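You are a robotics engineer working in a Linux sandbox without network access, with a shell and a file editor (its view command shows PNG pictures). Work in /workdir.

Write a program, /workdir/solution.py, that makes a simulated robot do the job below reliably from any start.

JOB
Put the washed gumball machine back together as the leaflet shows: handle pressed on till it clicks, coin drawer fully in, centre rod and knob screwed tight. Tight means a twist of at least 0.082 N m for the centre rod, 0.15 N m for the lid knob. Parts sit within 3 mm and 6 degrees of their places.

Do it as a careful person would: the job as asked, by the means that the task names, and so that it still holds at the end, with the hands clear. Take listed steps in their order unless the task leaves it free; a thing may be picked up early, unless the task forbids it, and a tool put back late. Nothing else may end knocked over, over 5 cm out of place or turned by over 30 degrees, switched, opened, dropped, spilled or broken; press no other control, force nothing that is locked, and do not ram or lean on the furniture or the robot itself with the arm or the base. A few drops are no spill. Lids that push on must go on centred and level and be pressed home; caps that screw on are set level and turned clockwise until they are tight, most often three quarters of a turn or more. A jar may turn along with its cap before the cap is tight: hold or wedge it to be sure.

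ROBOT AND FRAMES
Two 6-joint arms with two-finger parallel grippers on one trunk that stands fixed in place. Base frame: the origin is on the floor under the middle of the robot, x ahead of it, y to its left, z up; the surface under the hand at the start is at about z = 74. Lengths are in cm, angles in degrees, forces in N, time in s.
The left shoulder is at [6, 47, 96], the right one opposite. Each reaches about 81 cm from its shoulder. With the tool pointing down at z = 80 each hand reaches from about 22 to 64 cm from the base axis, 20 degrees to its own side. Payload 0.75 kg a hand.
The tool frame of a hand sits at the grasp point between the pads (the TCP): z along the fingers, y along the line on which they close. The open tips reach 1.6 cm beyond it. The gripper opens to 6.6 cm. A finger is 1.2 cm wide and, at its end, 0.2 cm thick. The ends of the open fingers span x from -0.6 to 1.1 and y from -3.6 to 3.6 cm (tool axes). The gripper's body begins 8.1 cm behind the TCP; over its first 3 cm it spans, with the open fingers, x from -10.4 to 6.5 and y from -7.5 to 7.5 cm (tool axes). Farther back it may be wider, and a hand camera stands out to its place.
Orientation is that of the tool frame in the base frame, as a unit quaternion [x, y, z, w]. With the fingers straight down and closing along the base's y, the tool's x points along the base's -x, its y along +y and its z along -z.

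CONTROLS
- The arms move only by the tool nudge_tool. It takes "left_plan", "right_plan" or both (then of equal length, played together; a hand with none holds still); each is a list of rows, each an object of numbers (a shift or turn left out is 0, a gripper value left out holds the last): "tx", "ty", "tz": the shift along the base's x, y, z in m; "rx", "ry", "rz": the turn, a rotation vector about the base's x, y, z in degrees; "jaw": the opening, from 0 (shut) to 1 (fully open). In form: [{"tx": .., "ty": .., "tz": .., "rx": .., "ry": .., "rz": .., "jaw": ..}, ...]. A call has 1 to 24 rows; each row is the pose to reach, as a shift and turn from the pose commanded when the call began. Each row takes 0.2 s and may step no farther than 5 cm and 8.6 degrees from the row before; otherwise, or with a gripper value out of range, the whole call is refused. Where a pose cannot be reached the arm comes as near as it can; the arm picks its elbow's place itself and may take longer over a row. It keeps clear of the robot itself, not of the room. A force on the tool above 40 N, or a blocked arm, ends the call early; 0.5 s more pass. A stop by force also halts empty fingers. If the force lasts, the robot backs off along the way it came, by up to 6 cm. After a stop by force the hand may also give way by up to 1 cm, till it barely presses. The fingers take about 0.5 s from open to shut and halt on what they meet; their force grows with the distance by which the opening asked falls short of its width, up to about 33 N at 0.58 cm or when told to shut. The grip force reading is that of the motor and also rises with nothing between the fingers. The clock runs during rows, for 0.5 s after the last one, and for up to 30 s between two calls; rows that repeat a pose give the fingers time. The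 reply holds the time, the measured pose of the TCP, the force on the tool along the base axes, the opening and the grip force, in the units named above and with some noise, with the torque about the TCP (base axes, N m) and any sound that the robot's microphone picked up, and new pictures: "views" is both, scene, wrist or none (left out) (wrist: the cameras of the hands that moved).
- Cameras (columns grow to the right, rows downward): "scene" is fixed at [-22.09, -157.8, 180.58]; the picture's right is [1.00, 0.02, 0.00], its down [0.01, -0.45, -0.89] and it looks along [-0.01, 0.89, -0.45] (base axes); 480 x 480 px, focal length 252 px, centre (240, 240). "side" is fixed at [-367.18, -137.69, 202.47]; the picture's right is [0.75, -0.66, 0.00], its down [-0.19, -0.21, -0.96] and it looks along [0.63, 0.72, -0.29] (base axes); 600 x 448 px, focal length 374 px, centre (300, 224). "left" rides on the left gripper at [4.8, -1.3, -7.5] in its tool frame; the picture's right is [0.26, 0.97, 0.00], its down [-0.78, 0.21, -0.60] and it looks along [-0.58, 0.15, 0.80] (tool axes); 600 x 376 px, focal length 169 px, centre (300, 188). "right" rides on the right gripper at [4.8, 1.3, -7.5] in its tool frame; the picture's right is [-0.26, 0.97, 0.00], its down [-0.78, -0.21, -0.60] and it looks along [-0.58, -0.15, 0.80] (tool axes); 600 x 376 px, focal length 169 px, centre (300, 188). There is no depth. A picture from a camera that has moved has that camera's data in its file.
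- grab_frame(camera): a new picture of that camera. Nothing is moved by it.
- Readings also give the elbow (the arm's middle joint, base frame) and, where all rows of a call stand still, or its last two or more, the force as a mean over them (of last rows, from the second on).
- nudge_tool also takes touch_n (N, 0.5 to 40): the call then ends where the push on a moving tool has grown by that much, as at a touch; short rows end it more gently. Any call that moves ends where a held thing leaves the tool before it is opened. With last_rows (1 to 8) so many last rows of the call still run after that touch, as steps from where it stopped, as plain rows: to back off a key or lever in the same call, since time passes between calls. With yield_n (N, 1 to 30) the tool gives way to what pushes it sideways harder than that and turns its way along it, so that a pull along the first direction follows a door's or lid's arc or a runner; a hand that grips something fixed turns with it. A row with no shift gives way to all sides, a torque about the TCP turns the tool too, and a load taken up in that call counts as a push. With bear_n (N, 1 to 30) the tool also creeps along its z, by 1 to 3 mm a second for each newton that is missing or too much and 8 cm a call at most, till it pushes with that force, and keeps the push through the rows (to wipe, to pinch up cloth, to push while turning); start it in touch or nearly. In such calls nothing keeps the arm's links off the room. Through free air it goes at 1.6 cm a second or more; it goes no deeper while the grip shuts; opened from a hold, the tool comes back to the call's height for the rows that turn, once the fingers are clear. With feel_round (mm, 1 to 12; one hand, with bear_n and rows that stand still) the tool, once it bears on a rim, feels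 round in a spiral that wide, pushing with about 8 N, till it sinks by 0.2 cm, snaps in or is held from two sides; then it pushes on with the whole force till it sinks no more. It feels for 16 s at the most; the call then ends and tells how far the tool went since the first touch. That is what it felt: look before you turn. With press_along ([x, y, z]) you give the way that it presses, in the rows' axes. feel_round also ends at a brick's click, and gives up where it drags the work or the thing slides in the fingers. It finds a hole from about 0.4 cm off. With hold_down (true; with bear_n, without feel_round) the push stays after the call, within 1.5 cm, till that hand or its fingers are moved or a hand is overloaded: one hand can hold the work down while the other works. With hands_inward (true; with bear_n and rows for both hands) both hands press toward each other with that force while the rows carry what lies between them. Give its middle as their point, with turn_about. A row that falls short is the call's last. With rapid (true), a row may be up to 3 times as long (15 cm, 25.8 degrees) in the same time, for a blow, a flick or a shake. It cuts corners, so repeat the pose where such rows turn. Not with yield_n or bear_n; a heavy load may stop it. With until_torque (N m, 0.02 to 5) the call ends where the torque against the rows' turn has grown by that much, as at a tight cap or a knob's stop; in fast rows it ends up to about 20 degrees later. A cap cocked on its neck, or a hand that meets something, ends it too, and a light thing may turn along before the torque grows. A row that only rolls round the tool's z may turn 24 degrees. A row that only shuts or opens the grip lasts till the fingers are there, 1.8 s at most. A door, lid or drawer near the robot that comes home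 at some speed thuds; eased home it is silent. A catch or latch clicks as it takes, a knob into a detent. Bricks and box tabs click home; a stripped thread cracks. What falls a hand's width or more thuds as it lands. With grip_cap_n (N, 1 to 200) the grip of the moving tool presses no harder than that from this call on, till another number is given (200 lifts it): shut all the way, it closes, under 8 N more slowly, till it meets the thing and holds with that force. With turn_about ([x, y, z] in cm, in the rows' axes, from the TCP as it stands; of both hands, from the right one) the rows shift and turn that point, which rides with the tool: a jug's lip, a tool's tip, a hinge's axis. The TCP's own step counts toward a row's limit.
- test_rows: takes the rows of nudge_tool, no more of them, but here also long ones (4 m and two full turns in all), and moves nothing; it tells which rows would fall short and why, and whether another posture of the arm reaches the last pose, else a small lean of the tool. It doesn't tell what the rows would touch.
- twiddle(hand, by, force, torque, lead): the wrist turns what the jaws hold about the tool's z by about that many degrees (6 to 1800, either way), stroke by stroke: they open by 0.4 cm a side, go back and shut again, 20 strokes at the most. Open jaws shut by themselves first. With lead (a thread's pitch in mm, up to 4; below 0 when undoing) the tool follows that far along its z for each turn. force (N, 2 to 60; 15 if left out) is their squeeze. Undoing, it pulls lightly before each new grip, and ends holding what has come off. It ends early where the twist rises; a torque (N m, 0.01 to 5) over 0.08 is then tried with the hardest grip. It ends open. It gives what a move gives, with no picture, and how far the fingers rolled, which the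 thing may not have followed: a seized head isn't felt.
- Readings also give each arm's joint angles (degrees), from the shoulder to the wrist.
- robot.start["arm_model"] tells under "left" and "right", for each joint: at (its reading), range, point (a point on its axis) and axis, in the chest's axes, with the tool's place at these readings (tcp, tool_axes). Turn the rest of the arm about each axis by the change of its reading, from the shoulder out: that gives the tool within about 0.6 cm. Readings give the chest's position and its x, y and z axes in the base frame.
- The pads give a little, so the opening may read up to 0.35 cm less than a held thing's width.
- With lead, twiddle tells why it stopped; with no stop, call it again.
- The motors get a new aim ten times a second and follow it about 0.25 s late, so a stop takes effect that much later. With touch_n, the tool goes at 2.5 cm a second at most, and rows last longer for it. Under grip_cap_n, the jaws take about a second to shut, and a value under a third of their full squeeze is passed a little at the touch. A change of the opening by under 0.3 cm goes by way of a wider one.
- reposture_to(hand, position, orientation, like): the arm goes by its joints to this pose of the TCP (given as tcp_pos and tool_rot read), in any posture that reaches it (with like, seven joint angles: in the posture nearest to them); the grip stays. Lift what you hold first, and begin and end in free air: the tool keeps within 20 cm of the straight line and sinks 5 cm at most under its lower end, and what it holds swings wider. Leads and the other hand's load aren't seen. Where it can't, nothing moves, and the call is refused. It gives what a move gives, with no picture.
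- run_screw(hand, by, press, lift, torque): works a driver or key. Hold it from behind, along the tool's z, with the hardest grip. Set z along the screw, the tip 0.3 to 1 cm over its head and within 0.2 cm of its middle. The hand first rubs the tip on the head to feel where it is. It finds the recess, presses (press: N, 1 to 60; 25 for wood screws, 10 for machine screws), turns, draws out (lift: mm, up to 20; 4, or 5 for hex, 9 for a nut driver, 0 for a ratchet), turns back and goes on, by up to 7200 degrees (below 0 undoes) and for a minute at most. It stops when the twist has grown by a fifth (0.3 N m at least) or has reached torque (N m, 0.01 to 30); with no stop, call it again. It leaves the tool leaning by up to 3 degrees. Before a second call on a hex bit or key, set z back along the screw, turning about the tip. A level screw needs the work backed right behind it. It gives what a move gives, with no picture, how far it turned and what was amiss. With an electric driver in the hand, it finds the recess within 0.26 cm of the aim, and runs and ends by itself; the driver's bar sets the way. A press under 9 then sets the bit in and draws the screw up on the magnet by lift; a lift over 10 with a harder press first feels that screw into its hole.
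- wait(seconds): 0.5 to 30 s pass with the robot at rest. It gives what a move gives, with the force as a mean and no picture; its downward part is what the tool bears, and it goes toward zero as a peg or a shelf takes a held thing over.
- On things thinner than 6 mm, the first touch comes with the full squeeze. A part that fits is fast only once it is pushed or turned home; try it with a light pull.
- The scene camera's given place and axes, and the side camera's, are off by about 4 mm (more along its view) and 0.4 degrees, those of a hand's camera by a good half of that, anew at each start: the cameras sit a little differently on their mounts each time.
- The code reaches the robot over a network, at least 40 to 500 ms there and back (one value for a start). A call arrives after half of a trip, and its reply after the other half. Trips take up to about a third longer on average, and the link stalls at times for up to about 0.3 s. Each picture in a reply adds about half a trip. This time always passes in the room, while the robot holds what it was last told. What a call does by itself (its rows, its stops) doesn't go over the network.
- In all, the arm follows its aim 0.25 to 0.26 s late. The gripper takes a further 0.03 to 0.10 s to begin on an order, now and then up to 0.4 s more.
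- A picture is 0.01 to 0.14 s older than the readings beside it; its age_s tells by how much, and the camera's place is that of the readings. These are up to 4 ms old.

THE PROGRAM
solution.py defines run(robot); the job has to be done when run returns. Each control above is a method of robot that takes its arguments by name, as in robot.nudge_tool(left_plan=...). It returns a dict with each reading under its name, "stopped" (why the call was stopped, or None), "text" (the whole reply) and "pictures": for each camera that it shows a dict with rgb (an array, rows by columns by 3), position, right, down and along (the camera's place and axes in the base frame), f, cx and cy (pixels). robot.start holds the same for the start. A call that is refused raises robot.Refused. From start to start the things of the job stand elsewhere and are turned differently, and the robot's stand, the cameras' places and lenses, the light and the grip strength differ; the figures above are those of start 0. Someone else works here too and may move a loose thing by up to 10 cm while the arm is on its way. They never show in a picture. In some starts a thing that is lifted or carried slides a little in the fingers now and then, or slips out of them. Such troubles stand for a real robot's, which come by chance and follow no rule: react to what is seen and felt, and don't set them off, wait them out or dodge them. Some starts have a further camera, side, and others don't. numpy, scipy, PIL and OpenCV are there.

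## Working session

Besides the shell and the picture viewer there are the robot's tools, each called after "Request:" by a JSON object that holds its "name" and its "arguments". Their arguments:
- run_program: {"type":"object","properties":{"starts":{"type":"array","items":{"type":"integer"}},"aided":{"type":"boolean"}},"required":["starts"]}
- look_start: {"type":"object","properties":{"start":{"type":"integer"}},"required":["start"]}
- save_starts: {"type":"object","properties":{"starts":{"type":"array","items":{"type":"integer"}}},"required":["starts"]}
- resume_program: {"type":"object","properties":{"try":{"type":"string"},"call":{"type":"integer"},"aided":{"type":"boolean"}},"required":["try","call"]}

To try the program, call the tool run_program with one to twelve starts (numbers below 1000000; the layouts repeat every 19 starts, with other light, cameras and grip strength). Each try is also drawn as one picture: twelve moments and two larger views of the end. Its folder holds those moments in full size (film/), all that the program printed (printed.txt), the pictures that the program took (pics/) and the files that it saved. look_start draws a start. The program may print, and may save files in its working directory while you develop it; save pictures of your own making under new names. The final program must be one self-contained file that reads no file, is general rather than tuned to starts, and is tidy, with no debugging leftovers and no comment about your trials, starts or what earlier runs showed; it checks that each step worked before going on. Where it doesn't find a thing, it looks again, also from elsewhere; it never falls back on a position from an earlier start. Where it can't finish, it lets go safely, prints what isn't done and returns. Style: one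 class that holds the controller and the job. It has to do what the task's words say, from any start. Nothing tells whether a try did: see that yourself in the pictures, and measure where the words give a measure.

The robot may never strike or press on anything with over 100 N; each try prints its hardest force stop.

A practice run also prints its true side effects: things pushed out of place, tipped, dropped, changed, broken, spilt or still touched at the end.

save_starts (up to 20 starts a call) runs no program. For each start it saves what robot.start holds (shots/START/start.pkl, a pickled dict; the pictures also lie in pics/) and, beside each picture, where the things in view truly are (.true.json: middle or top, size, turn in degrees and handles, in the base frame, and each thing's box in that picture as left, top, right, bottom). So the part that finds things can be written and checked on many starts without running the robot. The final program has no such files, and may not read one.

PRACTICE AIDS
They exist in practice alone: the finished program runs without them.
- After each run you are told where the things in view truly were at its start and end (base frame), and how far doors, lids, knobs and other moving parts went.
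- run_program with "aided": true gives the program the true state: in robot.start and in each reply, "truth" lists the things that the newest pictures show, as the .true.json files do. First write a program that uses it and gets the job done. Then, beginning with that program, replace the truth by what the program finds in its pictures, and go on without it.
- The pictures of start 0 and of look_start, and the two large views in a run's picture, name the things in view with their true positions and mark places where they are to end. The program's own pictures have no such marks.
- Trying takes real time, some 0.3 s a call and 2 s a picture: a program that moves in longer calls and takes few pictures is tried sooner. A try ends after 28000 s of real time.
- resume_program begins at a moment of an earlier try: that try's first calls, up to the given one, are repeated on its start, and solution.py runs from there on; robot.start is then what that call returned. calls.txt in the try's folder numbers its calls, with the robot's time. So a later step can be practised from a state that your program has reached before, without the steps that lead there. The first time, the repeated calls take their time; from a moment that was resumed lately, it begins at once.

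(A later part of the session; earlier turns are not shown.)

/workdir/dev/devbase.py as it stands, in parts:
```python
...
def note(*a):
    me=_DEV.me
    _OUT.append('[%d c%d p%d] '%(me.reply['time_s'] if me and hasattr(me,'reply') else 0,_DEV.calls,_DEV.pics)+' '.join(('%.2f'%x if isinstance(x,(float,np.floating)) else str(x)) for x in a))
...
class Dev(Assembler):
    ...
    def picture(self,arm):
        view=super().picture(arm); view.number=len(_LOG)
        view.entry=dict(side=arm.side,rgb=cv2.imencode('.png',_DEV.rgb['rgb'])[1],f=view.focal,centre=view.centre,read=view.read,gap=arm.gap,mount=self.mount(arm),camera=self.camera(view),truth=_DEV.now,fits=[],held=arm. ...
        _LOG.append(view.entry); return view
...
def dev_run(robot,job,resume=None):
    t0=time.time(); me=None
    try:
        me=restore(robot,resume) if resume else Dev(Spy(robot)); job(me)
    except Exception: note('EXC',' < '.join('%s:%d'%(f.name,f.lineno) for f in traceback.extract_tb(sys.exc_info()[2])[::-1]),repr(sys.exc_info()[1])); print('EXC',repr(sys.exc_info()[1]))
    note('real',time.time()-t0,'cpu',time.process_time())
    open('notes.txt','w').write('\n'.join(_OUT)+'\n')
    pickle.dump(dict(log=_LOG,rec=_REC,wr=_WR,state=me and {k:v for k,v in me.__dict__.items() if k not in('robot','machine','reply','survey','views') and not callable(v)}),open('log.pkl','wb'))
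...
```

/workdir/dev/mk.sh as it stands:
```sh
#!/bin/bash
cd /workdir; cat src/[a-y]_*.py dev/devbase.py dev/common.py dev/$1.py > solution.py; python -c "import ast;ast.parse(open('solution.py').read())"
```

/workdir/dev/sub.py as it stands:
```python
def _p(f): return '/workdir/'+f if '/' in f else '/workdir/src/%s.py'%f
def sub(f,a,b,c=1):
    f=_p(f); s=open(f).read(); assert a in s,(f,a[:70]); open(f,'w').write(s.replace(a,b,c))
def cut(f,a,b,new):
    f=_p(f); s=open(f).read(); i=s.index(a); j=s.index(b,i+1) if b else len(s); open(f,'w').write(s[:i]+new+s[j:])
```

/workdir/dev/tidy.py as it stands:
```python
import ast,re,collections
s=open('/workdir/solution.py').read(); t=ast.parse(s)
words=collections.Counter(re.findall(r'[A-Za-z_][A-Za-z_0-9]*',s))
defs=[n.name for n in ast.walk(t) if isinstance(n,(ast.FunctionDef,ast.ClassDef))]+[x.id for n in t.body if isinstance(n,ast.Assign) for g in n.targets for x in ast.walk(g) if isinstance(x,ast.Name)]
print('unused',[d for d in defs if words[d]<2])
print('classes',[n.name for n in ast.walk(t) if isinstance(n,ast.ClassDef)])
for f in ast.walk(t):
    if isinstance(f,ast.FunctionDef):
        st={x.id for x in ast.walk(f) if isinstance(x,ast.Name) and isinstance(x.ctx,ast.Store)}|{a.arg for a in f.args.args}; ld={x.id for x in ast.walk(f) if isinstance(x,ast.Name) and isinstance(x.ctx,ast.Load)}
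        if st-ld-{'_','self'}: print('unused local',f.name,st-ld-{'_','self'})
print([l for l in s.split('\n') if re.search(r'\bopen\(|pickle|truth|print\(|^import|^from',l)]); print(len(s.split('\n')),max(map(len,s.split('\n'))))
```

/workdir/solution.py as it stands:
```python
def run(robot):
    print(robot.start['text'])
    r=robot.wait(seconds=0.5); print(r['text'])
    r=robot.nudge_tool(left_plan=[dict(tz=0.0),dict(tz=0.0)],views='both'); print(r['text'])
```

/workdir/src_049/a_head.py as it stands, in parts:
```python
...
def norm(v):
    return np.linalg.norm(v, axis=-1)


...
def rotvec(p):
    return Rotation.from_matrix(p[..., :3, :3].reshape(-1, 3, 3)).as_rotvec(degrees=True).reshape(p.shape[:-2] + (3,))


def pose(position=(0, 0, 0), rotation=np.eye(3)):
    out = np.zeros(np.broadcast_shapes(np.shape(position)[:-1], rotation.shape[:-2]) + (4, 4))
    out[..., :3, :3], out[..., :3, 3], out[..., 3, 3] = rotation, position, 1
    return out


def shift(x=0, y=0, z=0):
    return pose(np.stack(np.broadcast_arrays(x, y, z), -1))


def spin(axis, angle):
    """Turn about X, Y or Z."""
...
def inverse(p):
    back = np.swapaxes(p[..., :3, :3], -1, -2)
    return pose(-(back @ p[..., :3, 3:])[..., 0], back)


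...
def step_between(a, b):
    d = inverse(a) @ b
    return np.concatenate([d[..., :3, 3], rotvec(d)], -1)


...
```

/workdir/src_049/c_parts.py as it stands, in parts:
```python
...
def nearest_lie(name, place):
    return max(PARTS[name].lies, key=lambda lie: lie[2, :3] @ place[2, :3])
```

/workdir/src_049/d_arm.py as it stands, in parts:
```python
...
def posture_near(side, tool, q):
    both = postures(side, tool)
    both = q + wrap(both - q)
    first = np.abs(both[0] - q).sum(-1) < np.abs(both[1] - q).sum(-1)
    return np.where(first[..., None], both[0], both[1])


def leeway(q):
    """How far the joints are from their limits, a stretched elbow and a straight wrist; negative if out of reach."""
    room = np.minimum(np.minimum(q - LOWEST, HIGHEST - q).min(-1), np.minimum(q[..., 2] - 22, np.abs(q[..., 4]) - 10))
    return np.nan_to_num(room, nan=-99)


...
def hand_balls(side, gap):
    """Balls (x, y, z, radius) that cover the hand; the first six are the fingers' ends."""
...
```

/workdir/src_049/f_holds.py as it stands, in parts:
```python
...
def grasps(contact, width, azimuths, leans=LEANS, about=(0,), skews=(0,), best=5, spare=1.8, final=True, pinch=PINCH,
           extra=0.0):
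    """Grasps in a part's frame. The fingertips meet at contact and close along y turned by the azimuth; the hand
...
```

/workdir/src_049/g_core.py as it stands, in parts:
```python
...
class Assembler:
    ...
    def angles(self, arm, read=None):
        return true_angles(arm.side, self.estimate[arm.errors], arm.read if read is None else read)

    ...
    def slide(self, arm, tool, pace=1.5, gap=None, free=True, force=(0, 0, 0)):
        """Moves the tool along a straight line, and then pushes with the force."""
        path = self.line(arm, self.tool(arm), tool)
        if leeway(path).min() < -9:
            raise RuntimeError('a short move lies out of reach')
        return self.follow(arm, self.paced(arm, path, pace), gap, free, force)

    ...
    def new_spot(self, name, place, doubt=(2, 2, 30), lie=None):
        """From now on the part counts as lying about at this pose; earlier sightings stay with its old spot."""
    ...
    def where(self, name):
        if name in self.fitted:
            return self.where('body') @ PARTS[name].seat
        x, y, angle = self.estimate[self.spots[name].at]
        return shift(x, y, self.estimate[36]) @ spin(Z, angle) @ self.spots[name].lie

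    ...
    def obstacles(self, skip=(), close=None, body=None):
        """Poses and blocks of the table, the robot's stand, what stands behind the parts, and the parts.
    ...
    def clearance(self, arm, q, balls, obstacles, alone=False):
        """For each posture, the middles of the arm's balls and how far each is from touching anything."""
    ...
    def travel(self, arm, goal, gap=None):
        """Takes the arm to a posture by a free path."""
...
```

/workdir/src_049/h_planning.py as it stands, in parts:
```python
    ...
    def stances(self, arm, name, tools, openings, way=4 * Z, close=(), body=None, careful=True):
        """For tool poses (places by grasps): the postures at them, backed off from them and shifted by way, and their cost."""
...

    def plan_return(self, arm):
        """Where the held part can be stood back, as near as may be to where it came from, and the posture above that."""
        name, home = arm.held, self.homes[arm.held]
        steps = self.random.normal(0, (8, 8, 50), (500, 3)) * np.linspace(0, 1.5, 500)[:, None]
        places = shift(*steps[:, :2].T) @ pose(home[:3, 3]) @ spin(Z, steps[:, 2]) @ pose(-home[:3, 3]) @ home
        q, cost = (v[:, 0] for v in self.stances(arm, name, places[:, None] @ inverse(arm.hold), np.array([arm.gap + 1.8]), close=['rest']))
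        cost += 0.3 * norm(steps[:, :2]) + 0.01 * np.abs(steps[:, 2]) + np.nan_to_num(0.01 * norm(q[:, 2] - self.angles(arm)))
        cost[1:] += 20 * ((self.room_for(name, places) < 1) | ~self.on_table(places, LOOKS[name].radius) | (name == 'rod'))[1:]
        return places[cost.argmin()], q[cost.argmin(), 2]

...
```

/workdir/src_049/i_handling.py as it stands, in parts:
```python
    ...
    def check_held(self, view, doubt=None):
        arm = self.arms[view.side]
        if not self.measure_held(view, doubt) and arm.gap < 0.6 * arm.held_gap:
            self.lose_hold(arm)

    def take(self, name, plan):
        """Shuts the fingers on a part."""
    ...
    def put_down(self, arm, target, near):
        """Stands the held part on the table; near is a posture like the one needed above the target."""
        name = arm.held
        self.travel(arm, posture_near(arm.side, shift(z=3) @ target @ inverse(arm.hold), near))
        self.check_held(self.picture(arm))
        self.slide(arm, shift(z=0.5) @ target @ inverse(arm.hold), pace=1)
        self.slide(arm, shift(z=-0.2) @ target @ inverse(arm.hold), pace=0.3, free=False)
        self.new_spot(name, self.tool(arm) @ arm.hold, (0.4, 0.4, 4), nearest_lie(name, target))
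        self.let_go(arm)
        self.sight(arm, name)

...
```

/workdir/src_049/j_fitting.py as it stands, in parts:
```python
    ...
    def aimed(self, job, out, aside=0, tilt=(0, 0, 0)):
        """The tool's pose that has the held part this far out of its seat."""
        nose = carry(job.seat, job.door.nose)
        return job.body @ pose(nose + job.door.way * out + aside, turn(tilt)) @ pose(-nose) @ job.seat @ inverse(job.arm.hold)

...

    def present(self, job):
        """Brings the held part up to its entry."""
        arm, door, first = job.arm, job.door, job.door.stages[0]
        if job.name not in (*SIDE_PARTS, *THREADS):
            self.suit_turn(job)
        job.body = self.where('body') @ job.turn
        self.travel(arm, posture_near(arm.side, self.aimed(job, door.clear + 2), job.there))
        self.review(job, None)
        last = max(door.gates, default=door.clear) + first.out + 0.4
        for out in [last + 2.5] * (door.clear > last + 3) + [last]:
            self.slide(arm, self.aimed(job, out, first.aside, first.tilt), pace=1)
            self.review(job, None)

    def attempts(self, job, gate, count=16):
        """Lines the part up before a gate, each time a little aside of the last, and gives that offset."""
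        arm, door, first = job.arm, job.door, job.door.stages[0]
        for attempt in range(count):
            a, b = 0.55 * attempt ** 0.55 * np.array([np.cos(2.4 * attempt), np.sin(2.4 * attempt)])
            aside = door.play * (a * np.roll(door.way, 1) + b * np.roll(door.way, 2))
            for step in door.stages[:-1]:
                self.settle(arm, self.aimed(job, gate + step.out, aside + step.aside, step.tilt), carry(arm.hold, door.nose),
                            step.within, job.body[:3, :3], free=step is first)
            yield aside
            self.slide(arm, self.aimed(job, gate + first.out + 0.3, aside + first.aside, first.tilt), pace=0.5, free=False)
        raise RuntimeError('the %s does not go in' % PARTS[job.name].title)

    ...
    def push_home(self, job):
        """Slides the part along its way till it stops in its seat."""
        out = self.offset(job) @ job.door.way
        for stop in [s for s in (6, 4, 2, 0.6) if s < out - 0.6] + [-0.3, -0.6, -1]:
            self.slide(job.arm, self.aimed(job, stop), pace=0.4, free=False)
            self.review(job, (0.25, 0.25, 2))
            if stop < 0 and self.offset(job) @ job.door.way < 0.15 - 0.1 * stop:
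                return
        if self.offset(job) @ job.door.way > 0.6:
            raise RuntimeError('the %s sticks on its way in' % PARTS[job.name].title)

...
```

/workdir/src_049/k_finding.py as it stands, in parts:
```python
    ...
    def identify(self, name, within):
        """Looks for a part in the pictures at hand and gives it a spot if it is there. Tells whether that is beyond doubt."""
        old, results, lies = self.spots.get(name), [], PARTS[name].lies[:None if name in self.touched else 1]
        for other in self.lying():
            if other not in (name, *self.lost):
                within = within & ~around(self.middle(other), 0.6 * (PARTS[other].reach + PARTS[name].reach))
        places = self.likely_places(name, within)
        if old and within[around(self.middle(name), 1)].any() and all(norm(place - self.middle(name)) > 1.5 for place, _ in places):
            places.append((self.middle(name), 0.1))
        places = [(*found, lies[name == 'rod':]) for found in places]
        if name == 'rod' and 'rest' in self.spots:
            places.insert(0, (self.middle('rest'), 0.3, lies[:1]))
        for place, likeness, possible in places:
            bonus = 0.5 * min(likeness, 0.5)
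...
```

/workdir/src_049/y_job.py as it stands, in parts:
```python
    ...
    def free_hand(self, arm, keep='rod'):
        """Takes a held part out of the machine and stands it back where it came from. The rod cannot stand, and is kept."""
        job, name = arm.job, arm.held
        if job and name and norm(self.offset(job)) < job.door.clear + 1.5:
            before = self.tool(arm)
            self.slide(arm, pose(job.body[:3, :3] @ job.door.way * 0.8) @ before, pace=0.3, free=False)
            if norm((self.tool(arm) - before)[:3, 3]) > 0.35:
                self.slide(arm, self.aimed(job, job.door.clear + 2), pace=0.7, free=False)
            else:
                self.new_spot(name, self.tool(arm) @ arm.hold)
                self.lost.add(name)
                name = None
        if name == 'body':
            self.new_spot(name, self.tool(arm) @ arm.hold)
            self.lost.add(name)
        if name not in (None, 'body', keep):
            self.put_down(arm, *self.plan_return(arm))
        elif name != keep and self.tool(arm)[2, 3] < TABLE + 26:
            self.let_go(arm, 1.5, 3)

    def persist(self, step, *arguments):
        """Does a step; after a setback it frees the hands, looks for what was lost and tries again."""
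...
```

View /workdir/runs/051_start109/film.png

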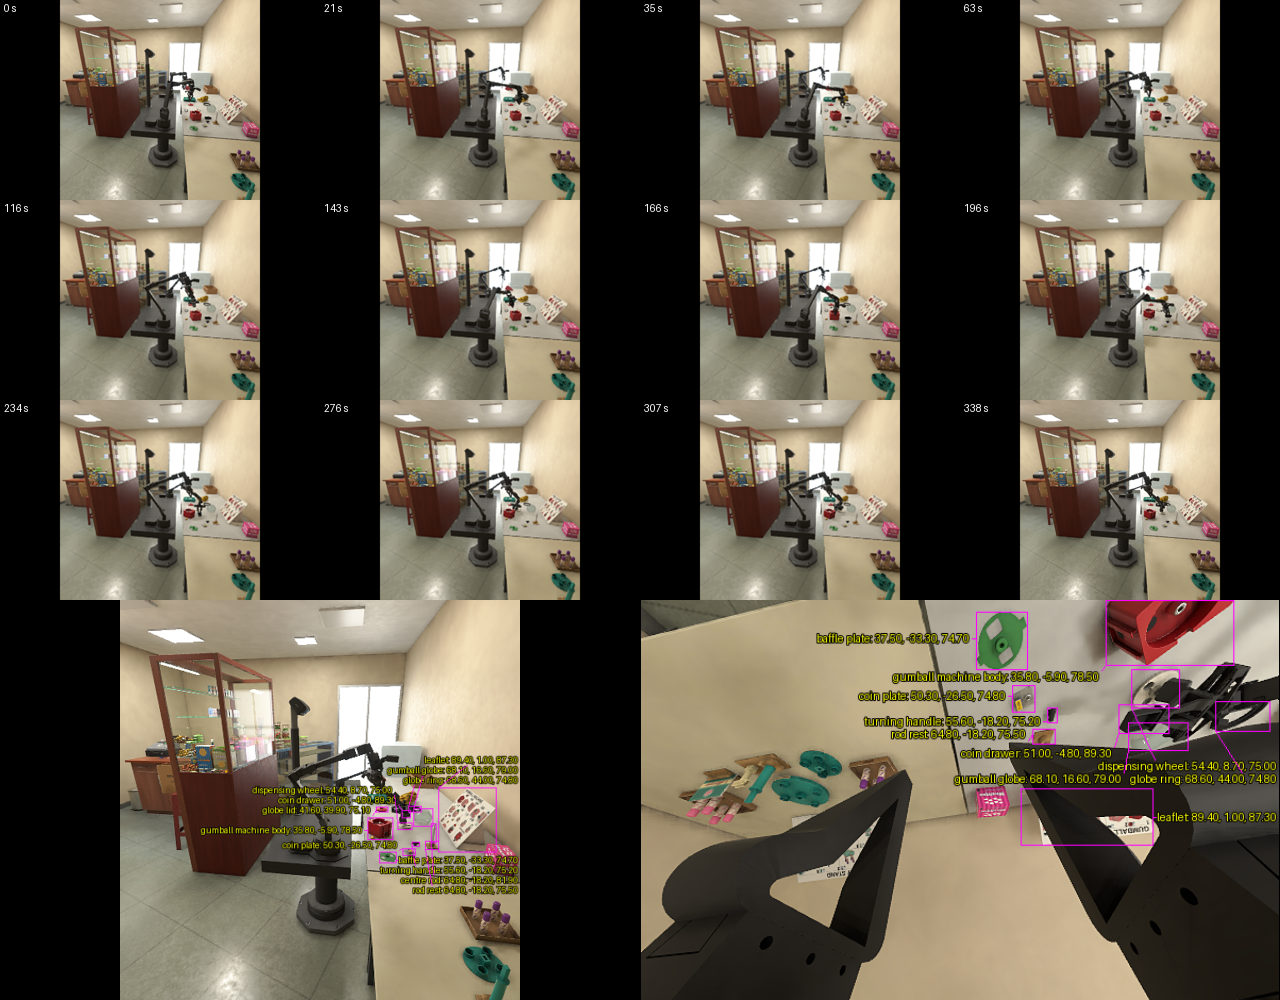

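```bash
cd /workdir; export OMP_NUM_THREADS=1; python - <<'E'
exec(open('/workdir/dev/sub.py').read())
sub('k_finding',"            if other not in (name, *self.lost):\n","            if other not in (name, *self.lost) and (name, other) != ('rest', 'rod'):\n")
sub('h_planning','''    def plan_return(self, arm):
''','''    def easings(self, arm):
        """Turns of the hand about the pinch that make up less and less for a part's having swivelled far in it."""
        planned, now, pinch = arm.grasp.tool[2, :3], arm.hold[:3, 2], pose(arm.grasp.pinch)
        swivel = np.degrees(np.arctan2(np.cross(planned, now)[1], planned @ now))
        return pinch @ spin(Y, np.linspace(0, swivel - np.clip(swivel, -8, 8), 9)) @ inverse(pinch)

    def eased(self, arm, tool, near=None):
        """The tool's pose, eased no more than is needed for the hand to have reach and room."""
        tools = tool @ self.easings(arm)
        q = posture_near(arm.side, tools, self.angles(arm) if near is None else near)
        room = self.clearance(arm, np.nan_to_num(q), hand_balls(arm.side, arm.gap), self.obstacles(close=PARTS), alone=True)[1].min(1)
        return tools[np.minimum(np.minimum(leeway(q) + 3, 10 * room + 3), 0).argmax()]

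    def plan_return(self, arm):
''')
sub('h_planning','''        q, cost = (v[:, 0] for v in self.stances(arm, name, places[:, None] @ inverse(arm.hold), np.array([arm.gap + 1.8]), close=['rest']))
''','''        tools = places[:, None] @ inverse(arm.hold) @ self.easings(arm)[[0, -1]]
        q, cost = self.stances(arm, name, tools, np.full(2, arm.gap + 1.8), close=['rest'])
        q, cost = q[np.arange(len(q)), (cost + (0, 12)).argmin(1)], (cost + (0, 12)).min(1)
''')
sub('i_handling','''        name = arm.held
        self.travel(arm, posture_near(arm.side, shift(z=3) @ target @ inverse(arm.hold), near))
        self.check_held(self.picture(arm))
        self.slide(arm, shift(z=0.5) @ target @ inverse(arm.hold), pace=1)
        self.slide(arm, shift(z=-0.2) @ target @ inverse(arm.hold), pace=0.3, free=False)
        self.new_spot(name, self.tool(arm) @ arm.hold, (0.4, 0.4, 4), nearest_lie(name, target))
''','''        name = arm.held
        self.travel(arm, posture_near(arm.side, shift(z=3) @ self.eased(arm, target @ inverse(arm.hold), near), near))
        self.check_held(self.picture(arm))
        tool = self.eased(arm, target @ inverse(arm.hold))
        self.slide(arm, shift(z=0.5) @ tool, pace=1)
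        self.slide(arm, shift(z=-0.2) @ tool, pace=0.3, free=False)
        self.new_spot(name, self.tool(arm) @ inverse(tool) @ target, (0.4, 0.4, 4), nearest_lie(name, target))
''')
sub('j_fitting','''        job.body = self.where('body') @ job.turn
        self.travel(''','''        job.body = self.where('body') @ job.turn
        self.check_swivel(job)
        self.travel(''')
sub('j_fitting','''    def present(self, job):
''','''    def check_swivel(self, job):
        tool = self.aimed(job, job.door.clear)
        if norm(step_between(tool, self.eased(job.arm, tool, job.there))[3:]) > 5:
            raise RuntimeError('the %s has swivelled too far in the fingers' % PARTS[job.name].title)

    def present(self, job):
''')
sub('j_fitting','''        for attempt in range(count):
''','''        for attempt in range(count):
            self.check_swivel(job)
''')
sub('j_fitting',"            self.slide(job.arm, self.aimed(job, stop), pace=0.4, free=False)\n","            self.slide(job.arm, self.eased(job.arm, self.aimed(job, stop)), pace=0.4, free=False)\n")
sub('y_job',"self.slide(arm, self.aimed(job, job.door.clear + 2), pace=0.7, free=False)","self.slide(arm, self.eased(arm, self.aimed(job, job.door.clear + 2)), pace=0.7, free=False)")
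E
cat src/f_holds.py | sed -n 1,93p; cat dev/devbase.py | head -80
```

```text
# ---------------------------------------------------------------- how the parts are held and put in

ROUND, FLATS = np.arange(0, 360, 20), np.arange(30, 390, 60)
CENTRED = np.array([0.08, 0, 0.8])  # a pinch on the wrist's axis, for what is screwed
TIPS = np.array([0.37, 0, 1.25])  # a pinch for what lies very low
GLOBE_RIM = np.array([0, 3.85, 9.75])
LEANS = np.array([-58, -50, -40, -25, -10, 0, 10, 20, 30, 40, 47])
LOW, UPRIGHT, SKEWS = LEANS[:2], LEANS[2:], (0, -22, 22)


def grasps(contact, width, azimuths, leans=LEANS, about=(0,), skews=(0,), best=5, spare=1.8, final=True, pinch=PINCH,
           extra=0.0):
    """Grasps in a part's frame. The fingertips meet at contact and close along y turned by the azimuth; the hand
    leans away from its camera's side; about repeats all that round the part's axis. The hand may approach skewed,
    and then turns the part as it shuts. Only final grasps can fit the part."""
    about, azimuth, lean, skew = grid(about, azimuths, leans, skews)
    fields = dict(tool=(4, 4), approach=(4, 4), pinch=3, cost=(), width=(), opening=(), about=(), lean=(), skew=(), final=())
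    found = np.recarray(len(lean), [(name, bool if name == 'final' else float, shape) for name, shape in fields.items()])
    found.tool, found.approach = (spin(Z, about) @ pose(contact) @ spin(Z, azimuth + k * skew) @ spin(Y, 180 + lean) @ pose(-pinch)
                                  for k in (0, 1))
    found.cost = np.minimum(((lean - best) / 25) ** 2, np.abs(lean - best) / 15) + np.abs(skew) / 6 + extra
    found.width, found.opening = width, np.minimum(width + spare + 0.6 * (skew != 0), OPEN)
    found.final, found.pinch, found.about, found.lean, found.skew = final, pinch, about, lean, skew
    return found


def hub_grasps(height, width, leans):
    return [grasps((0, 0, height), width, ROUND, leans), grasps((0, 0, height), width, ROUND, np.setdiff1d(LEANS, leans), final=False)]


def all_round(contact, width, azimuth, leans=np.arange(-180, 180, 15)):
    """Grasps from round one closing line, for a part that has tumbled."""
    return np.concatenate([grasps(contact, width, [azimuth + 90 - 90 * s], s * leans, spare=1.6, final=False, pinch=TIPS, extra=3)
                           for s in (1, -1)])


GRASPS = {name: np.concatenate(families).view(np.recarray) for name, families in dict(
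    body=[grasps((0, 5.15, height), 0.7, [0, 180], leans, about=[0, 90, 180, 270], spare=2.3)
          for height, leans in ((7.2, [-25, -10, 0, 10, 20]), (7.6, [30]), (7.9, [-40, 40]), (8.15, [47]), (8.4, [54]))],
    drawer=[grasps((3.2, 0, 1.45), 1.12, [0], [25, 30, 35, 40, 45], best=38),
            grasps((-1.2, 0, 1.4), 3.96, [0, 180], skews=SKEWS, final=False),
            grasps((-3.9, 0, 1.6), 0.3, [90, 270], UPRIGHT, final=False),
            grasps((3.5, 0, 1.45), 1.12, [180], LOW, skews=(0, -22, 22, -36, 36), spare=1.2, final=False, extra=1),
            *[grasps((1.78, 1.4 * s, 2.8), 0.35, [180 + 90 * s], LOW, skews=SKEWS, spare=1.2, final=False, extra=2) for s in (1, -1)],
            grasps((-3, 0, 1.5), 3.96, [0], LOW, skews=(0, -20, 20, -35, 35), final=False, extra=1),
            *[grasps((-1.05, 1.5 * s, 1.5), 5.99, [180 + 90 * s], LOW, final=False, extra=5) for s in (1, -1)],
            all_round((-2.3, 0, 1.1), 3.96, 0)],
    chute=[grasps((0, -0.1, 1.4), 3.1, [270], [25, 30, 35, 40, 45], best=35),
           grasps((0, -0.2, 1.5), 3.1, [270], LEANS[5:], skews=SKEWS, final=False),
           grasps((0, -0.2, 1.5), 3.1, [90], LEANS[:6], skews=SKEWS, final=False),
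           grasps((0, 1.31, 1.9), 5, [90, 270], spare=1.6, final=False),
           grasps((0, 1.31, 3), 0.38, [0, 180], skews=SKEWS, final=False),
           all_round((0, 1.31, 1.9), 5, 90), all_round((0, -0.2, 1.3), 3.1, 270, np.arange(60, 140, 15))],
    plate=[grasps((0, 1.66, 1.25), 3, [90], [30, 35, 40, 45], best=42),
           grasps((0, 1.66, 1.25), 3, [90, 270], skews=SKEWS, final=False),
           grasps((0, 1.66, 1.3), 1.33, [0, 180], spare=1.3, final=False), all_round((0, 0.5, 0.25), 5, 90)],
    handle=[grasps((0, 0, 1.75), 3.8, [90], [25, 30, 35, 40, 45], about=[0, 180], best=36),
            grasps((0, 0, 1.75), 3.8, [90, 270], final=False),
            grasps((0, 0, 1.85), 1.08, [0, 180], skews=(0, -25, 25, -45, 45), final=False), all_round((0, 0, 1.65), 3.8, 90)],
    wheel=hub_grasps(1.75, 2.78, UPRIGHT), baffle=hub_grasps(1.1, 2.26, UPRIGHT), lid=hub_grasps(1.95, 2.64, UPRIGHT[:5]),
    rod=[grasps((0, 0, 10), 1.21, FLATS, [0], best=0, pinch=CENTRED),
         grasps((0, 0, 10), 1.21, FLATS, [-62, -54, -47, -40, -30, -20, 58], skews=(0, -18, 18), best=0, extra=2.5),
         grasps((0, 0, 10), 1.4, [0], [-62, -54, -47, -40], pinch=TIPS, extra=3),
         *[all_round((0, 0, along), 1.4, 180, np.arange(30, 155, 15)) for along in (7, 5, 9, 3, 10.7)]],
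    ring=[grasps((0, 5.24, height), 0.45, [0, 180], leans, about=ROUND, spare=1.6)
          for height, leans in ((1.55, [-10, 0, 10]), (1.65, [-40, -25, 20, 30, 40, 47]))],
    globe=[grasps(GLOBE_RIM, 0.3, [0, 180], np.r_[UPRIGHT, 54], about=ROUND, spare=2.2),
           grasps((0, 4.65, 0.3), 0.3, [0, 180], [130, 140, 220, 230], about=[90, 270], best=180, spare=2.2, final=False)],
    knob=[grasps((0, 0, 1.05), 2.56, ROUND, [0], pinch=CENTRED), grasps((0, 0, 0.9), 2.56, ROUND, final=False),
          all_round((0, 0, 0.85), 2.56, 90)]).items()}


def stage(out, aside=(0, 0, 0), tilt=(0, 0, 0), within=0.05):
    """A pose on the way in: how far the nose is before the entry, its offset and tilt, and its tolerance (body's axes)."""
    return SimpleNamespace(out=out, aside=np.array(aside), tilt=np.array(tilt), within=np.array(within))


def entry(way, gates, play, clear=0, nose=(0, 0, 0), stages=None, guide='body', spare=1.2, wiggle=0, rim=0):
    """From its seat a part comes out along way (body's frame); it passes narrow places at the gates and is free beyond
    them and clear. Its nose (own frame) goes in first, with about this play, by these stages. Guide is the part that
    it has to be lined up with, spare how far the fingers may open on it, wiggle how far it is turned to find a notch,
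    and rim the radius of an edge that may catch on one side."""
    stages = stages or [stage(0.17, within=0.05 + 0.07 * np.abs(way)), stage(-0.45, within=0.25 + 0.021 * rim)]
    return SimpleNamespace(way=way, gates=gates, play=np.array(play), clear=max([clear] + gates), nose=nose, stages=stages,
                           guide=guide, spare=spare, wiggle=wiggle, rim=rim)


DOWN_THE_FACE = [stage(0.75, (0, -0.25, 0), within=(0.2, 0.15, 0.3)),
                 stage(0.25, (0, -0.25, 0), within=(0.15, 0.15, 0.12)),
                 stage(0.2, (0, 0.1, 0), within=(0.04, 0.17, 0.12)),
                 stage(-0.4, (0, 0.1, 0), within=0.22)]


# ======== development only
import pickle, sys, time, traceback
np.set_printoptions(precision=2, suppress=True, linewidth=220)
NAMES={'gumball machine body':'body','coin drawer':'drawer','gumball chute':'chute','coin plate':'plate','turning handle':'handle','dispensing wheel':'wheel','baffle plate':'baffle','centre rod':'rod','globe ring':'ring','gumball globe':'globe','globe lid':'lid','lid knob':'knob','rod rest':'rest','leaflet':'leaflet'}
_LOG=[]; _REC=[]; _WR=[]; _OUT=[]; _DEV=SimpleNamespace(me=None,calls=0,truth={},pics=0)
def note(*a):
    me=_DEV.me
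    _OUT.append('[%d c%d p%d] '%(me.reply['time_s'] if me and hasattr(me,'reply') else 0,_DEV.calls,_DEV.pics)+' '.join(('%.2f'%x if isinstance(x,(float,np.floating)) else str(x)) for x in a))
def true_pose(t):
    n=NAMES.get(t['name'],t['name'])
    return pose((t['centre'][0],t['centre'][1],t['foot_top_z'][0]))@spin(Z,t['yaw'])@shift(0,.4*(n=='body'))
class Spy:
    def __init__(s,robot): s.r=robot; s.start=robot.start; s.Refused=robot.Refused; s.keep(robot.start)
    def keep(s,r):
        for t in r.get('truth') or []: _DEV.truth[NAMES.get(t['name'],t['name'])]=t
        _DEV.now={NAMES.get(t['name'],t['name']):t for t in r.get('truth') or []}
    def __getattr__(s,k):
        def f(*a,**kw):
            _DEV.calls+=1
            r=getattr(s.r,k)(*a,**kw)
            if k=='grab_frame':
                s.keep(r); _DEV.pics+=1; _DEV.rgb=r['pictures'][kw['camera']]
            extra=[l for l in r['text'].split('\n') if l and not l.startswith(('time_s','left_','right_','chest','left joints','right joints','truth','stops so far','head pan'))]
            if k!='grab_frame' and (extra or r['stopped']): note('  <%s>'%k,(' / '.join(extra) or r['stopped']).replace('(the readings are from after the stop)','')[:300])
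            return r
        return f
_fit=fit
def fit(view,model,expected,doubt,blockers=NO_FACES):
    if sys._getframe(1).f_code.co_name=='examine': return _fit(view,model,expected,doubt,blockers)
    t=time.process_time(); f=_fit(view,model,expected,doubt,blockers)
    me=_DEV.me; name=next((k for k,p in PARTS.items() if p.model is model),'machine' if model is getattr(me,'machine',None) else 'other')
    if hasattr(view,'entry'):
        view.entry['fits'].append(dict(name=name,fitted=list(me.fitted),expected=expected,doubt=doubt,seen=f.seen,score=f.worth,worth=f.worth,evidence=f.evidence,blockers=blockers.astype('f2'),uv=edges_in(view,model,f.seen,blockers).uv.astype('f4'),knowledge=f.knowledge))
    note('   fit',name,'pic',getattr(view,'number',-1),'score',f.worth,'weight',f.weight,'share',f.share,'off',step_between(expected,f.seen),'sd',np.sqrt(np.diag(doubt)).round(1))
    return f
class Dev(Assembler):
    def __init__(self,robot):
        _DEV.me=self; super().__init__(robot)
    def picture(self,arm):
        view=super().picture(arm); view.number=len(_LOG)
        view.entry=dict(side=arm.side,rgb=cv2.imencode('.png',_DEV.rgb['rgb'])[1],f=view.focal,centre=view.centre,read=view.read,gap=arm.gap,mount=self.mount(arm),camera=self.camera(view),truth=_DEV.now,fits=[],held=arm.held,hold=getattr(arm,'hold',None),call=_DEV.calls,lead=arm.aim-arm.read)
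        _LOG.append(view.entry); return view
    def learn_friction(self,arm,way,shortfall,distance):
        _REC.append(dict(side=arm.side,way=way,short=shortfall,dist=distance,read=arm.read,fr=arm.friction.copy(),g=gravity_loads(arm.side,arm.read),held=arm.held)); super().learn_friction(arm,way,shortfall,distance)
    def send(self,arm,*a,**k):
        ok=super().send(arm,*a,**k); _WR.append(dict(side=arm.side,rows=np.array(a[0],'f4'),aim=arm.aim,read=arm.read,known=arm.aim_known,F=self.reply[arm.side+'_contact_force'],M=self.reply[arm.side+'_moment'],held=arm.held,ok=ok,call=_DEV.calls)); return ok
    def offset(self,job,point=(0,0,0)):
        o=super().offset(job,point)
        if sys._getframe(1).f_code.co_name=='<genexpr>' and getattr(self,'_last',0)==_DEV.pics: return o
        self._last=_DEV.pics; note('     offset',sys._getframe(1).f_code.co_name,o,rotvec(inverse(job.body)@self.tool(job.arm)@job.arm.hold@inverse(job.seat)).round(1),(np.array(self.reply[job.arm.side+'_contact_force'])@job.body[:3,:3]).round(0)); return o
    def report(self,trouble):
        tb=traceback.extract_tb(trouble.__traceback__); note('TROUBLE',trouble,' < '.join('%s'%f.name for f in tb[::-1][:5])); print('T%d'%self.reply['time_s'],trouble)
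    def roll(self,arm,angle,*a,**k):
        b=arm.read[5]; r=super().roll(arm,angle,*a,**k)
        if sys._getframe(1).f_code.co_name=='screw': note('    roll',angle,k,r,abs(arm.read[5]-b),'gap',arm.gap,'m',-np.array(self.reply[arm.side+'_moment'])@self.tool(arm)[:3,2])
        return r
    def stroke(self,arm):
        a=arm.read[5]; r=super().stroke(arm); note('    stroke',r,abs(arm.read[5]-a),'z',self.tool(arm)[2,3]-self.estimate[36],'gap',arm.gap); return r
    def move(self,name,plan):
        note('MOVE',name,plan.cost,getattr(plan,'target',np.eye(4))[:2,3],'up',getattr(plan,'target',np.eye(4))[2,:3]); super().move(name,plan); self.tell(name)
    def drag(self,plan):
        e=plan.way[-1]; note('DRAG',plan.arm.side,e[:2,3],heading(e),plan.cost); super().drag(plan); note('  now',self.where('body')[:2,3],heading(self.where('body'))); self.tell('body')
    def take(self,name,plan):
        note('  take',name,plan.arm.side,'lean',plan.grasp.lean,'cost',getattr(plan,'cost',0)); super().take(name,plan); note('    gap',plan.arm.gap,'of',plan.grasp.width)
    def fetch(self,name):
        job=super().fetch(name); note('  fetched',name,'hold',step_between(inverse(job.grasp.tool)@spin(Z,job.grasp.about),job.arm.hold)); return job
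    def inspect(self,arm,name,*a):
        r=super().inspect(arm,name,*a); note('  inspected',name,r); trel(name); return r
    def find(self,name):
        note('FIND',name); super().find(name); note('  found',self.where(name)[:3,3],heading(self.where(name))); self.tell(name)
    def identify(self,name,within):
        c=time.process_time(); r=super().identify(name,within); t=_DEV.truth.get(name)
        if name in self.touched and name not in self.lost:
            note('  identify',name,r,'lie',[k for k,l in enumerate(PARTS[name].lies) if np.array_equal(l,self.spots[name].lie)],self.middle(name)[:2],self.estimate[self.spots[name].at[2]],'views',[getattr(v,'number',0) for v in self.views],'cpu',time.process_time()-c)
        elif name in self.spots and t and name not in self.lost:
            d=step_between(true_pose(t),self.where(name)); a=abs(wrap(d[5],PARTS[name].period)) if PARTS[name].period and name!='rod' else 0
            if norm(d[:2])>2.5 or a>10 or not r: note('  identify',name,r,d)
        else: note('  identify',name,r)
```

```bash
cd /workdir; export OMP_NUM_THREADS=1; python - <<'E'
exec(open('/workdir/dev/sub.py').read())
sub('j_fitting','''    def check_swivel(self, job):
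        tool = self.aimed(job, job.door.clear)
        if norm(step_between(tool, self.eased(job.arm, tool, job.there))[3:]) > 5:''','''    def check_swivel(self, job, near=None):
        tool = self.aimed(job, job.door.clear)
        if norm(step_between(tool, self.eased(job.arm, tool, near))[3:]) > 5:''')
sub('j_fitting','''        self.check_swivel(job)
        self.travel(''','''        self.check_swivel(job, job.there)
        self.travel(''')
E
cat > dev/xe.py <<'E'
def job(me):
    me.persist(me.survey); me.persist(me.map_table)
    for arm in reversed(me.arms.values()): me.persist(me.calibrate,arm)
    n=[0]; fetch=me.fetch; take=me.take; eased=me.eased
    def take2(name,plan):
        if name=='drawer' and plan.grasp.final and hasattr(plan,'turn') and not n[0]:
            n[0]=1
            g=grasps((3.55,0,2.15),1.12,[0],[plan.grasp.lean]); plan.grasp=g[0]; note('WEAK GRASP')
        take(name,plan)
    def eased2(arm,tool,near=None):
        r=eased(arm,tool,near); note('     eased',sys._getframe(1).f_code.co_name,'swivel',rotvec(me.easings(arm)[-1])[1],'by',norm(step_between(tool,r)[3:])); return r
    me.take=take2; me.eased=eased2
    me.persist(me.install,'drawer',[])
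def run(robot): dev_run(robot,job)
E
grep -n "drawer" src/c_parts.py | head; dev/mk.sh xe
```

```text
37:def drawer_shape():
131:    drawer=part('coin drawer', drawer_shape(), 0.2, [solid((-4.05, 1.94), 2.4, (0, 2.7)), solid((1.94, 4.05), 0.6, (0, 2.2))],
```

Request:
{"name": "run_program", "arguments": {"starts": [109,114,90], "aided": true}}

```text
start 109: the program ran to its end; ended at 351 s after 150 calls; force stops 0; side effects: none; picture: runs/052_start109/film.png
truly, at the start (base frame, cm): gumball machine body middle [42.5, -9.7, 78.5], turned 106.0 degrees; coin drawer middle [58.6, -7.6, 75.3], turned 9.0 degrees; gumball chute middle [32.0, 11.4, 75.7], turned -22.0 degrees; coin plate middle [50.3, -26.5, 74.8], turned -160.0 degrees; dispensing wheel middle [50.0, 19.3, 75.0], turned 120.0 degrees; baffle plate middle [37.5, -33.3, 74.7], turned -61.0 degrees; globe ring middle [68.6, 44.0, 74.8], turned -102.0 degrees; gumball globe middle [68.1, 16.6, 79.0], turned -152.0 degrees; globe lid middle [41.6, 39.9, 75.1], turned -49.0 degrees; turning handle middle [55.6, -18.2, 75.2], turned -178.0 degrees; centre rod middle [64.8, -18.2, 81.9], turned -89.0 degrees; lid knob middle [30.8, -13.9, 74.9], turned -38.0 degrees; rod rest middle [64.8, -18.2, 75.5], turned -89.0 degrees
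truly, at the end (base frame, cm): gumball machine body middle [34.6, -3.5, 78.5], turned 48.0 degrees; coin drawer middle [37.0, -0.4, 75.9], turned 47.0 degrees; gumball chute middle [32.0, 11.4, 75.7], turned -22.0 degrees; coin plate middle [50.3, -26.5, 74.8], turned -160.0 degrees; dispensing wheel middle [50.0, 19.3, 75.0], turned 120.0 degrees; baffle plate middle [37.5, -33.3, 74.7], turned -61.0 degrees; globe ring middle [68.6, 44.0, 74.8], turned -102.0 degrees; gumball globe middle [68.1, 16.6, 79.0], turned -152.0 degrees; globe lid middle [41.6, 39.9, 75.1], turned -49.0 degrees; turning handle middle [55.6, -18.2, 75.2], turned -178.0 degrees; centre rod middle [64.8, -18.2, 81.9], turned -89.0 degrees; rod rest middle [64.8, -18.2, 75.5], turned -89.0 degrees

start 114: the program ran to its end; ended at 361 s after 141 calls; force stops 0; side effects: none; picture: runs/052_start114/film.png
truly, at the start (base frame, cm): gumball machine body middle [43.9, -4.8, 78.5], turned -8.0 degrees; coin drawer middle [36.2, -29.2, 75.3], turned -167.0 degrees; gumball chute middle [62.3, 0.1, 75.7], turned 102.0 degrees; coin plate middle [45.8, -16.7, 74.8], turned -74.0 degrees; dispensing wheel middle [36.5, 14.1, 75.0], turned -152.0 degrees; baffle plate middle [61.0, -30.3, 74.7], turned 98.0 degrees; globe ring middle [58.9, 29.9, 74.8], turned 136.0 degrees; gumball globe middle [55.9, 14.1, 79.0], turned 1.0 degrees; globe lid middle [37.7, 40.3, 75.1], turned 162.0 degrees; turning handle middle [62.7, -18.0, 75.2], turned 129.0 degrees; centre rod middle [47.3, -26.9, 81.9], turned -68.0 degrees; rod rest middle [47.3, -26.9, 75.5], turned -68.0 degrees
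truly, at the end (base frame, cm): gumball machine body middle [33.9, -10.3, 78.5], turned 67.0 degrees; coin drawer middle [35.1, -6.6, 75.9], turned 67.0 degrees; gumball chute middle [62.3, 0.1, 75.7], turned 102.0 degrees; coin plate middle [45.8, -16.7, 74.8], turned -74.0 degrees; dispensing wheel middle [36.5, 14.1, 75.0], turned -152.0 degrees; baffle plate middle [61.0, -30.3, 74.7], turned 98.0 degrees; globe ring middle [58.9, 29.9, 74.8], turned 136.0 degrees; gumball globe middle [55.9, 14.1, 79.0], turned 1.0 degrees; globe lid middle [37.7, 40.3, 75.1], turned 162.0 degrees; turning handle middle [62.7, -18.0, 75.2], turned 129.0 degrees; centre rod middle [47.3, -26.9, 81.9], turned -68.0 degrees; lid knob middle [53.7, -7.2, 74.9], turned 40.0 degrees; rod rest middle [47.3, -26.9, 75.5], turned -68.0 degrees

start 90: the program ran to its end; ended at 427 s after 193 calls; force stops 0; side effects: none; picture: runs/052_start90/film.png
truly, at the start (base frame, cm): gumball machine body middle [42.5, -9.7, 78.5], turned 106.0 degrees; coin drawer middle [58.6, -7.6, 75.3], turned 9.0 degrees; gumball chute middle [32.0, 11.4, 75.7], turned -22.0 degrees; coin plate middle [50.3, -26.5, 74.8], turned -160.0 degrees; dispensing wheel middle [50.0, 19.3, 75.0], turned 120.0 degrees; baffle plate middle [37.5, -33.3, 74.7], turned -61.0 degrees; globe ring middle [68.6, 44.0, 74.8], turned -102.0 degrees; gumball globe middle [68.1, 16.6, 79.0], turned -152.0 degrees; globe lid middle [41.6, 39.9, 75.1], turned -49.0 degrees; turning handle middle [55.6, -18.2, 75.2], turned -178.0 degrees; centre rod middle [64.8, -18.2, 81.9], turned -89.0 degrees; lid knob middle [30.8, -13.9, 74.9], turned -38.0 degrees; rod rest middle [64.8, -18.2,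 75.5], turned -89.0 degrees
truly, at the end (base frame, cm): gumball machine body middle [35.1, -4.3, 78.5], turned 51.0 degrees; coin drawer middle [37.2, -1.0, 75.9], turned 51.0 degrees; gumball chute middle [32.0, 11.4, 75.7], turned -22.0 degrees; coin plate middle [50.3, -26.5, 74.8], turned -160.0 degrees; dispensing wheel middle [51.8, 20.1, 75.0], turned 119.0 degrees; baffle plate middle [37.5, -33.3, 74.7], turned -61.0 degrees; globe ring middle [68.6, 44.0, 74.8], turned -102.0 degrees; gumball globe middle [68.1, 16.6, 79.0], turned -152.0 degrees; globe lid middle [41.6, 39.9, 75.1], turned -49.0 degrees; turning handle middle [55.6, -18.2, 75.2], turned -178.0 degrees; centre rod middle [64.8, -18.2, 81.9], turned -89.0 degrees; rod rest middle [64.8, -18.2, 75.5], turned -89.0 degrees
T331 the coin drawer has swivelled too far in the fingers
```

```bash
cd /workdir; for s in 109 90 114; do echo == $s; grep -v -E "head pan|   fit |examine" runs/052_start$s/notes.txt | sed -n '/WEAK/,$p' | cut -c1-150 | head -60; done
```

```text
== 109
[242 c89 p30] WEAK GRASP
[242 c89 p30]   take drawer left lean 30.00 cost 2.64
[258 c96 p32]     gap 1.09 of 1.12
[261 c98 p33]   fetched drawer hold [-0.04  0.01  0.07  0.59 -0.08  0.13]
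[261 c98 p33]      eased check_swivel swivel 0.00 by 0.00
[268 c102 p35]      eased check_swivel swivel 0.00 by 0.00
[295 c119 p36]      offset <genexpr> [5.74 0.32 0.44] [ 0.9 -2.9  3.5] [-0. 11. -4.]
[295 c119 p36]     stir
[301 c121 p37]      offset <genexpr> [5.53 0.08 0.53] [-0.1 -6.1  0.8] [ 1.  3. -4.]
[304 c122 p37]      eased check_swivel swivel 0.00 by 0.00
[324 c134 p38]      offset <genexpr> [5.76 0.26 0.51] [ 0.4 -4.5  3. ] [-1. 14. -3.]
[324 c134 p38]     stir
[328 c136 p39]      offset <genexpr> [5.25 0.24 1.19] [-0.1 -1.4  2.6] [-1. -1. -2.]
[328 c136 p39]      offset push_home [5.25 0.24 1.19] [-0.1 -1.4  2.6] [-1. -1. -2.]
[328 c136 p39]      eased push_home swivel -2.02 by 0.00
[331 c138 p40]      eased push_home swivel -2.02 by 0.00
[334 c140 p41]      eased push_home swivel -2.02 by 0.00
[337 c142 p42]      eased push_home swivel -2.02 by 0.00
[340 c144 p43]      offset push_home [ 0.09 -0.09  0.11] [ 0.2 -0.4  0.7] [-2. 17. -1.]
[350 c150 p45]   inspected drawer [ 0.14 -0.01 -0.16  0.29 -2.22 -0.48]
[350 c150 p45]       TRUE drawer in body [ 3.91 -0.11  1.9 ] yaw -1.00 tilt 0 body [34.6, -3.5, 78.5] 48.00 0
[350 c150 p45] DONE drawer
[350 c150 p45] real 339.63 cpu 77.68
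== 90
[227 c87 p29] WEAK GRASP
[227 c87 p29]   take drawer left lean 35.00 cost 2.49
[249 c98 p31]     gap 1.07 of 1.12
[252 c100 p32]   fetched drawer hold [-0.1   0.02  0.09  0.23  0.38  0.29]
[252 c100 p32]      eased check_swivel swivel 0.00 by 0.00
[260 c104 p34]      eased check_swivel swivel 0.00 by 0.00
[291 c123 p35]      offset <genexpr> [5.53 0.26 0.46] [ 0.5 -5.3  2.8] [ 1. -1. -3.]
[291 c123 p35]     stir
[297 c125 p36]      offset <genexpr> [5.53 0.13 0.69] [-0.3 -8.8  1.7] [ 0. -3. -1.]
[300 c126 p36]      eased check_swivel swivel -3.45 by 0.00
[322 c139 p37]      offset <genexpr> [5.67 0.19 0.56] [-0.6 -6.3  2.3] [  4. -13.  -3.]
[322 c139 p37]     stir
[327 c141 p38]      offset <genexpr> [5.69 0.25 0.45] [  0.  -12.1   2.6] [  5. -18.  -4.]
[331 c142 p38]      eased check_swivel swivel -19.62 by 12.26
[331 c142 p38] TROUBLE the coin drawer has swivelled too far in the fingers check_swivel < attempts < enter < bring_in < install
[331 c142 p38]      offset free_hand [ 6.19 -0.38  1.69] [-0.7 -6.8  4.5] [-2. -1. 10.]
[333 c143 p38]      eased free_hand swivel -19.62 by 12.26
[336 c144 p38]      eased put_down swivel -19.62 by 12.26
[341 c146 p39]      eased put_down swivel -19.62 by 12.26
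[351 c152 p40] INSTALL drawer
[351 c152 p40]   take drawer left lean 30.00 cost 2.51
[367 c159 p42]     gap 1.09 of 1.12
[370 c161 p43]   fetched drawer hold [ 0.04 -0.01  0.06  0.27 -0.07  0.33]
[370 c161 p43]      eased check_swivel swivel 0.00 by 0.00
[378 c165 p45]      eased check_swivel swivel 0.00 by 0.00
[402 c179 p46]      offset <genexpr> [5.65 0.18 0.68] [ 0.3 -6.6  2.6] [ 1.  5. -3.]
[402 c179 p46]     stir
[407 c181 p47]      offset <genexpr> [5.44 0.17 0.77] [ -0.3 -10.5   2.8] [ 1. -6. -2.]
[407 c181 p47]      offset push_home [5.44 0.17 0.77] [ -0.3 -10.5   2.8] [ 1. -6. -2.]
[407 c181 p47]      eased push_home swivel -6.67 by 0.00
[413 c183 p48]      eased push_home swivel -6.67 by 0.00
[416 c185 p49]      eased push_home swivel -6.67 by 0.00
[418 c187 p50]      eased push_home swivel -6.67 by 0.00
[421 c189 p51]      offset push_home [ 0.05 -0.05  0.03] [-0.2 -0.2  0.4] [ 1.  9. -0.]
[426 c193 p52]   inspected drawer [-0.04 -0.02 -0.11 -0.52  0.84  0.28]
[426 c193 p52]       TRUE drawer in body [3.89 0.04 1.9 ] yaw 0.00 tilt 0 body [35.1, -4.3, 78.5] 51.00 0
[426 c193 p52] DONE drawer
[426 c193 p52] real 395.26 cpu 69.98
== 114
[260 c94 p32] WEAK GRASP
[260 c94 p32]   take drawer left lean 25.00 cost 2.14
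[286 c104 p34]     gap 1.09 of 1.12
[288 c106 p35]   fetched drawer hold [-0.04  0.    0.11  0.31 -0.03  0.01]
[288 c106 p35]      eased check_swivel swivel 0.00 by 0.00
[308 c112 p37]      eased check_swivel swivel 0.00 by 0.00
[339 c129 p38]      offset <genexpr> [5.41 0.25 0.56] [ 0.3 -5.8  3. ] [ -3. -10.  -3.]
[339 c129 p38]      offset push_home [5.41 0.25 0.56] [ 0.3 -5.8  3. ] [ -3. -10.  -3.]
[339 c129 p38]      eased push_home swivel 0.00 by 0.00
[343 c131 p39]      eased push_home swivel 0.00 by 0.00
[347 c133 p40]      eased push_home swivel 0.00 by 0.00
[350 c135 p41]      eased push_home swivel 0.00 by 0.00
[353 c137 p42]      offset push_home [ 0.02 -0.12  0.05] [-0.   0.1  0.3] [ -3. -10.   0.]
[360 c141 p43]   inspected drawer [ 0.03 -0.03 -0.05  0.5  -0.44  0.02]
[360 c141 p43]       TRUE drawer in body [ 3.87 -0.06  1.9 ] yaw 0.00 tilt 0 body [33.9, -10.3, 78.5] 67.00 0
[360 c141 p43] DONE drawer
[360 c141 p43] real 320.36 cpu 63.90
```

```bash
cd /workdir; cat src/*.py > solution.py; python dev/tidy.py; cp solution.py final_053.py; cp -r src src_053; wc solution.py
```

```text
unused ['__init__']
classes ['Assembler']
['from contextlib import contextmanager', 'from itertools import product', 'from types import SimpleNamespace', 'import cv2', 'import numpy as np', 'from scipy.sparse.csgraph import dijkstra', 'from scipy.spatial import cKDTree', 'from scipy.spatial.transform import Rotation', "        print('Setback: %s.' % trouble)", "            print('Not done:', ', '.join(PARTS[name].title for names in STAGES for name in names if name not in self.fitted))"]
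2571 152
  2570  17768 146320 solution.py
```

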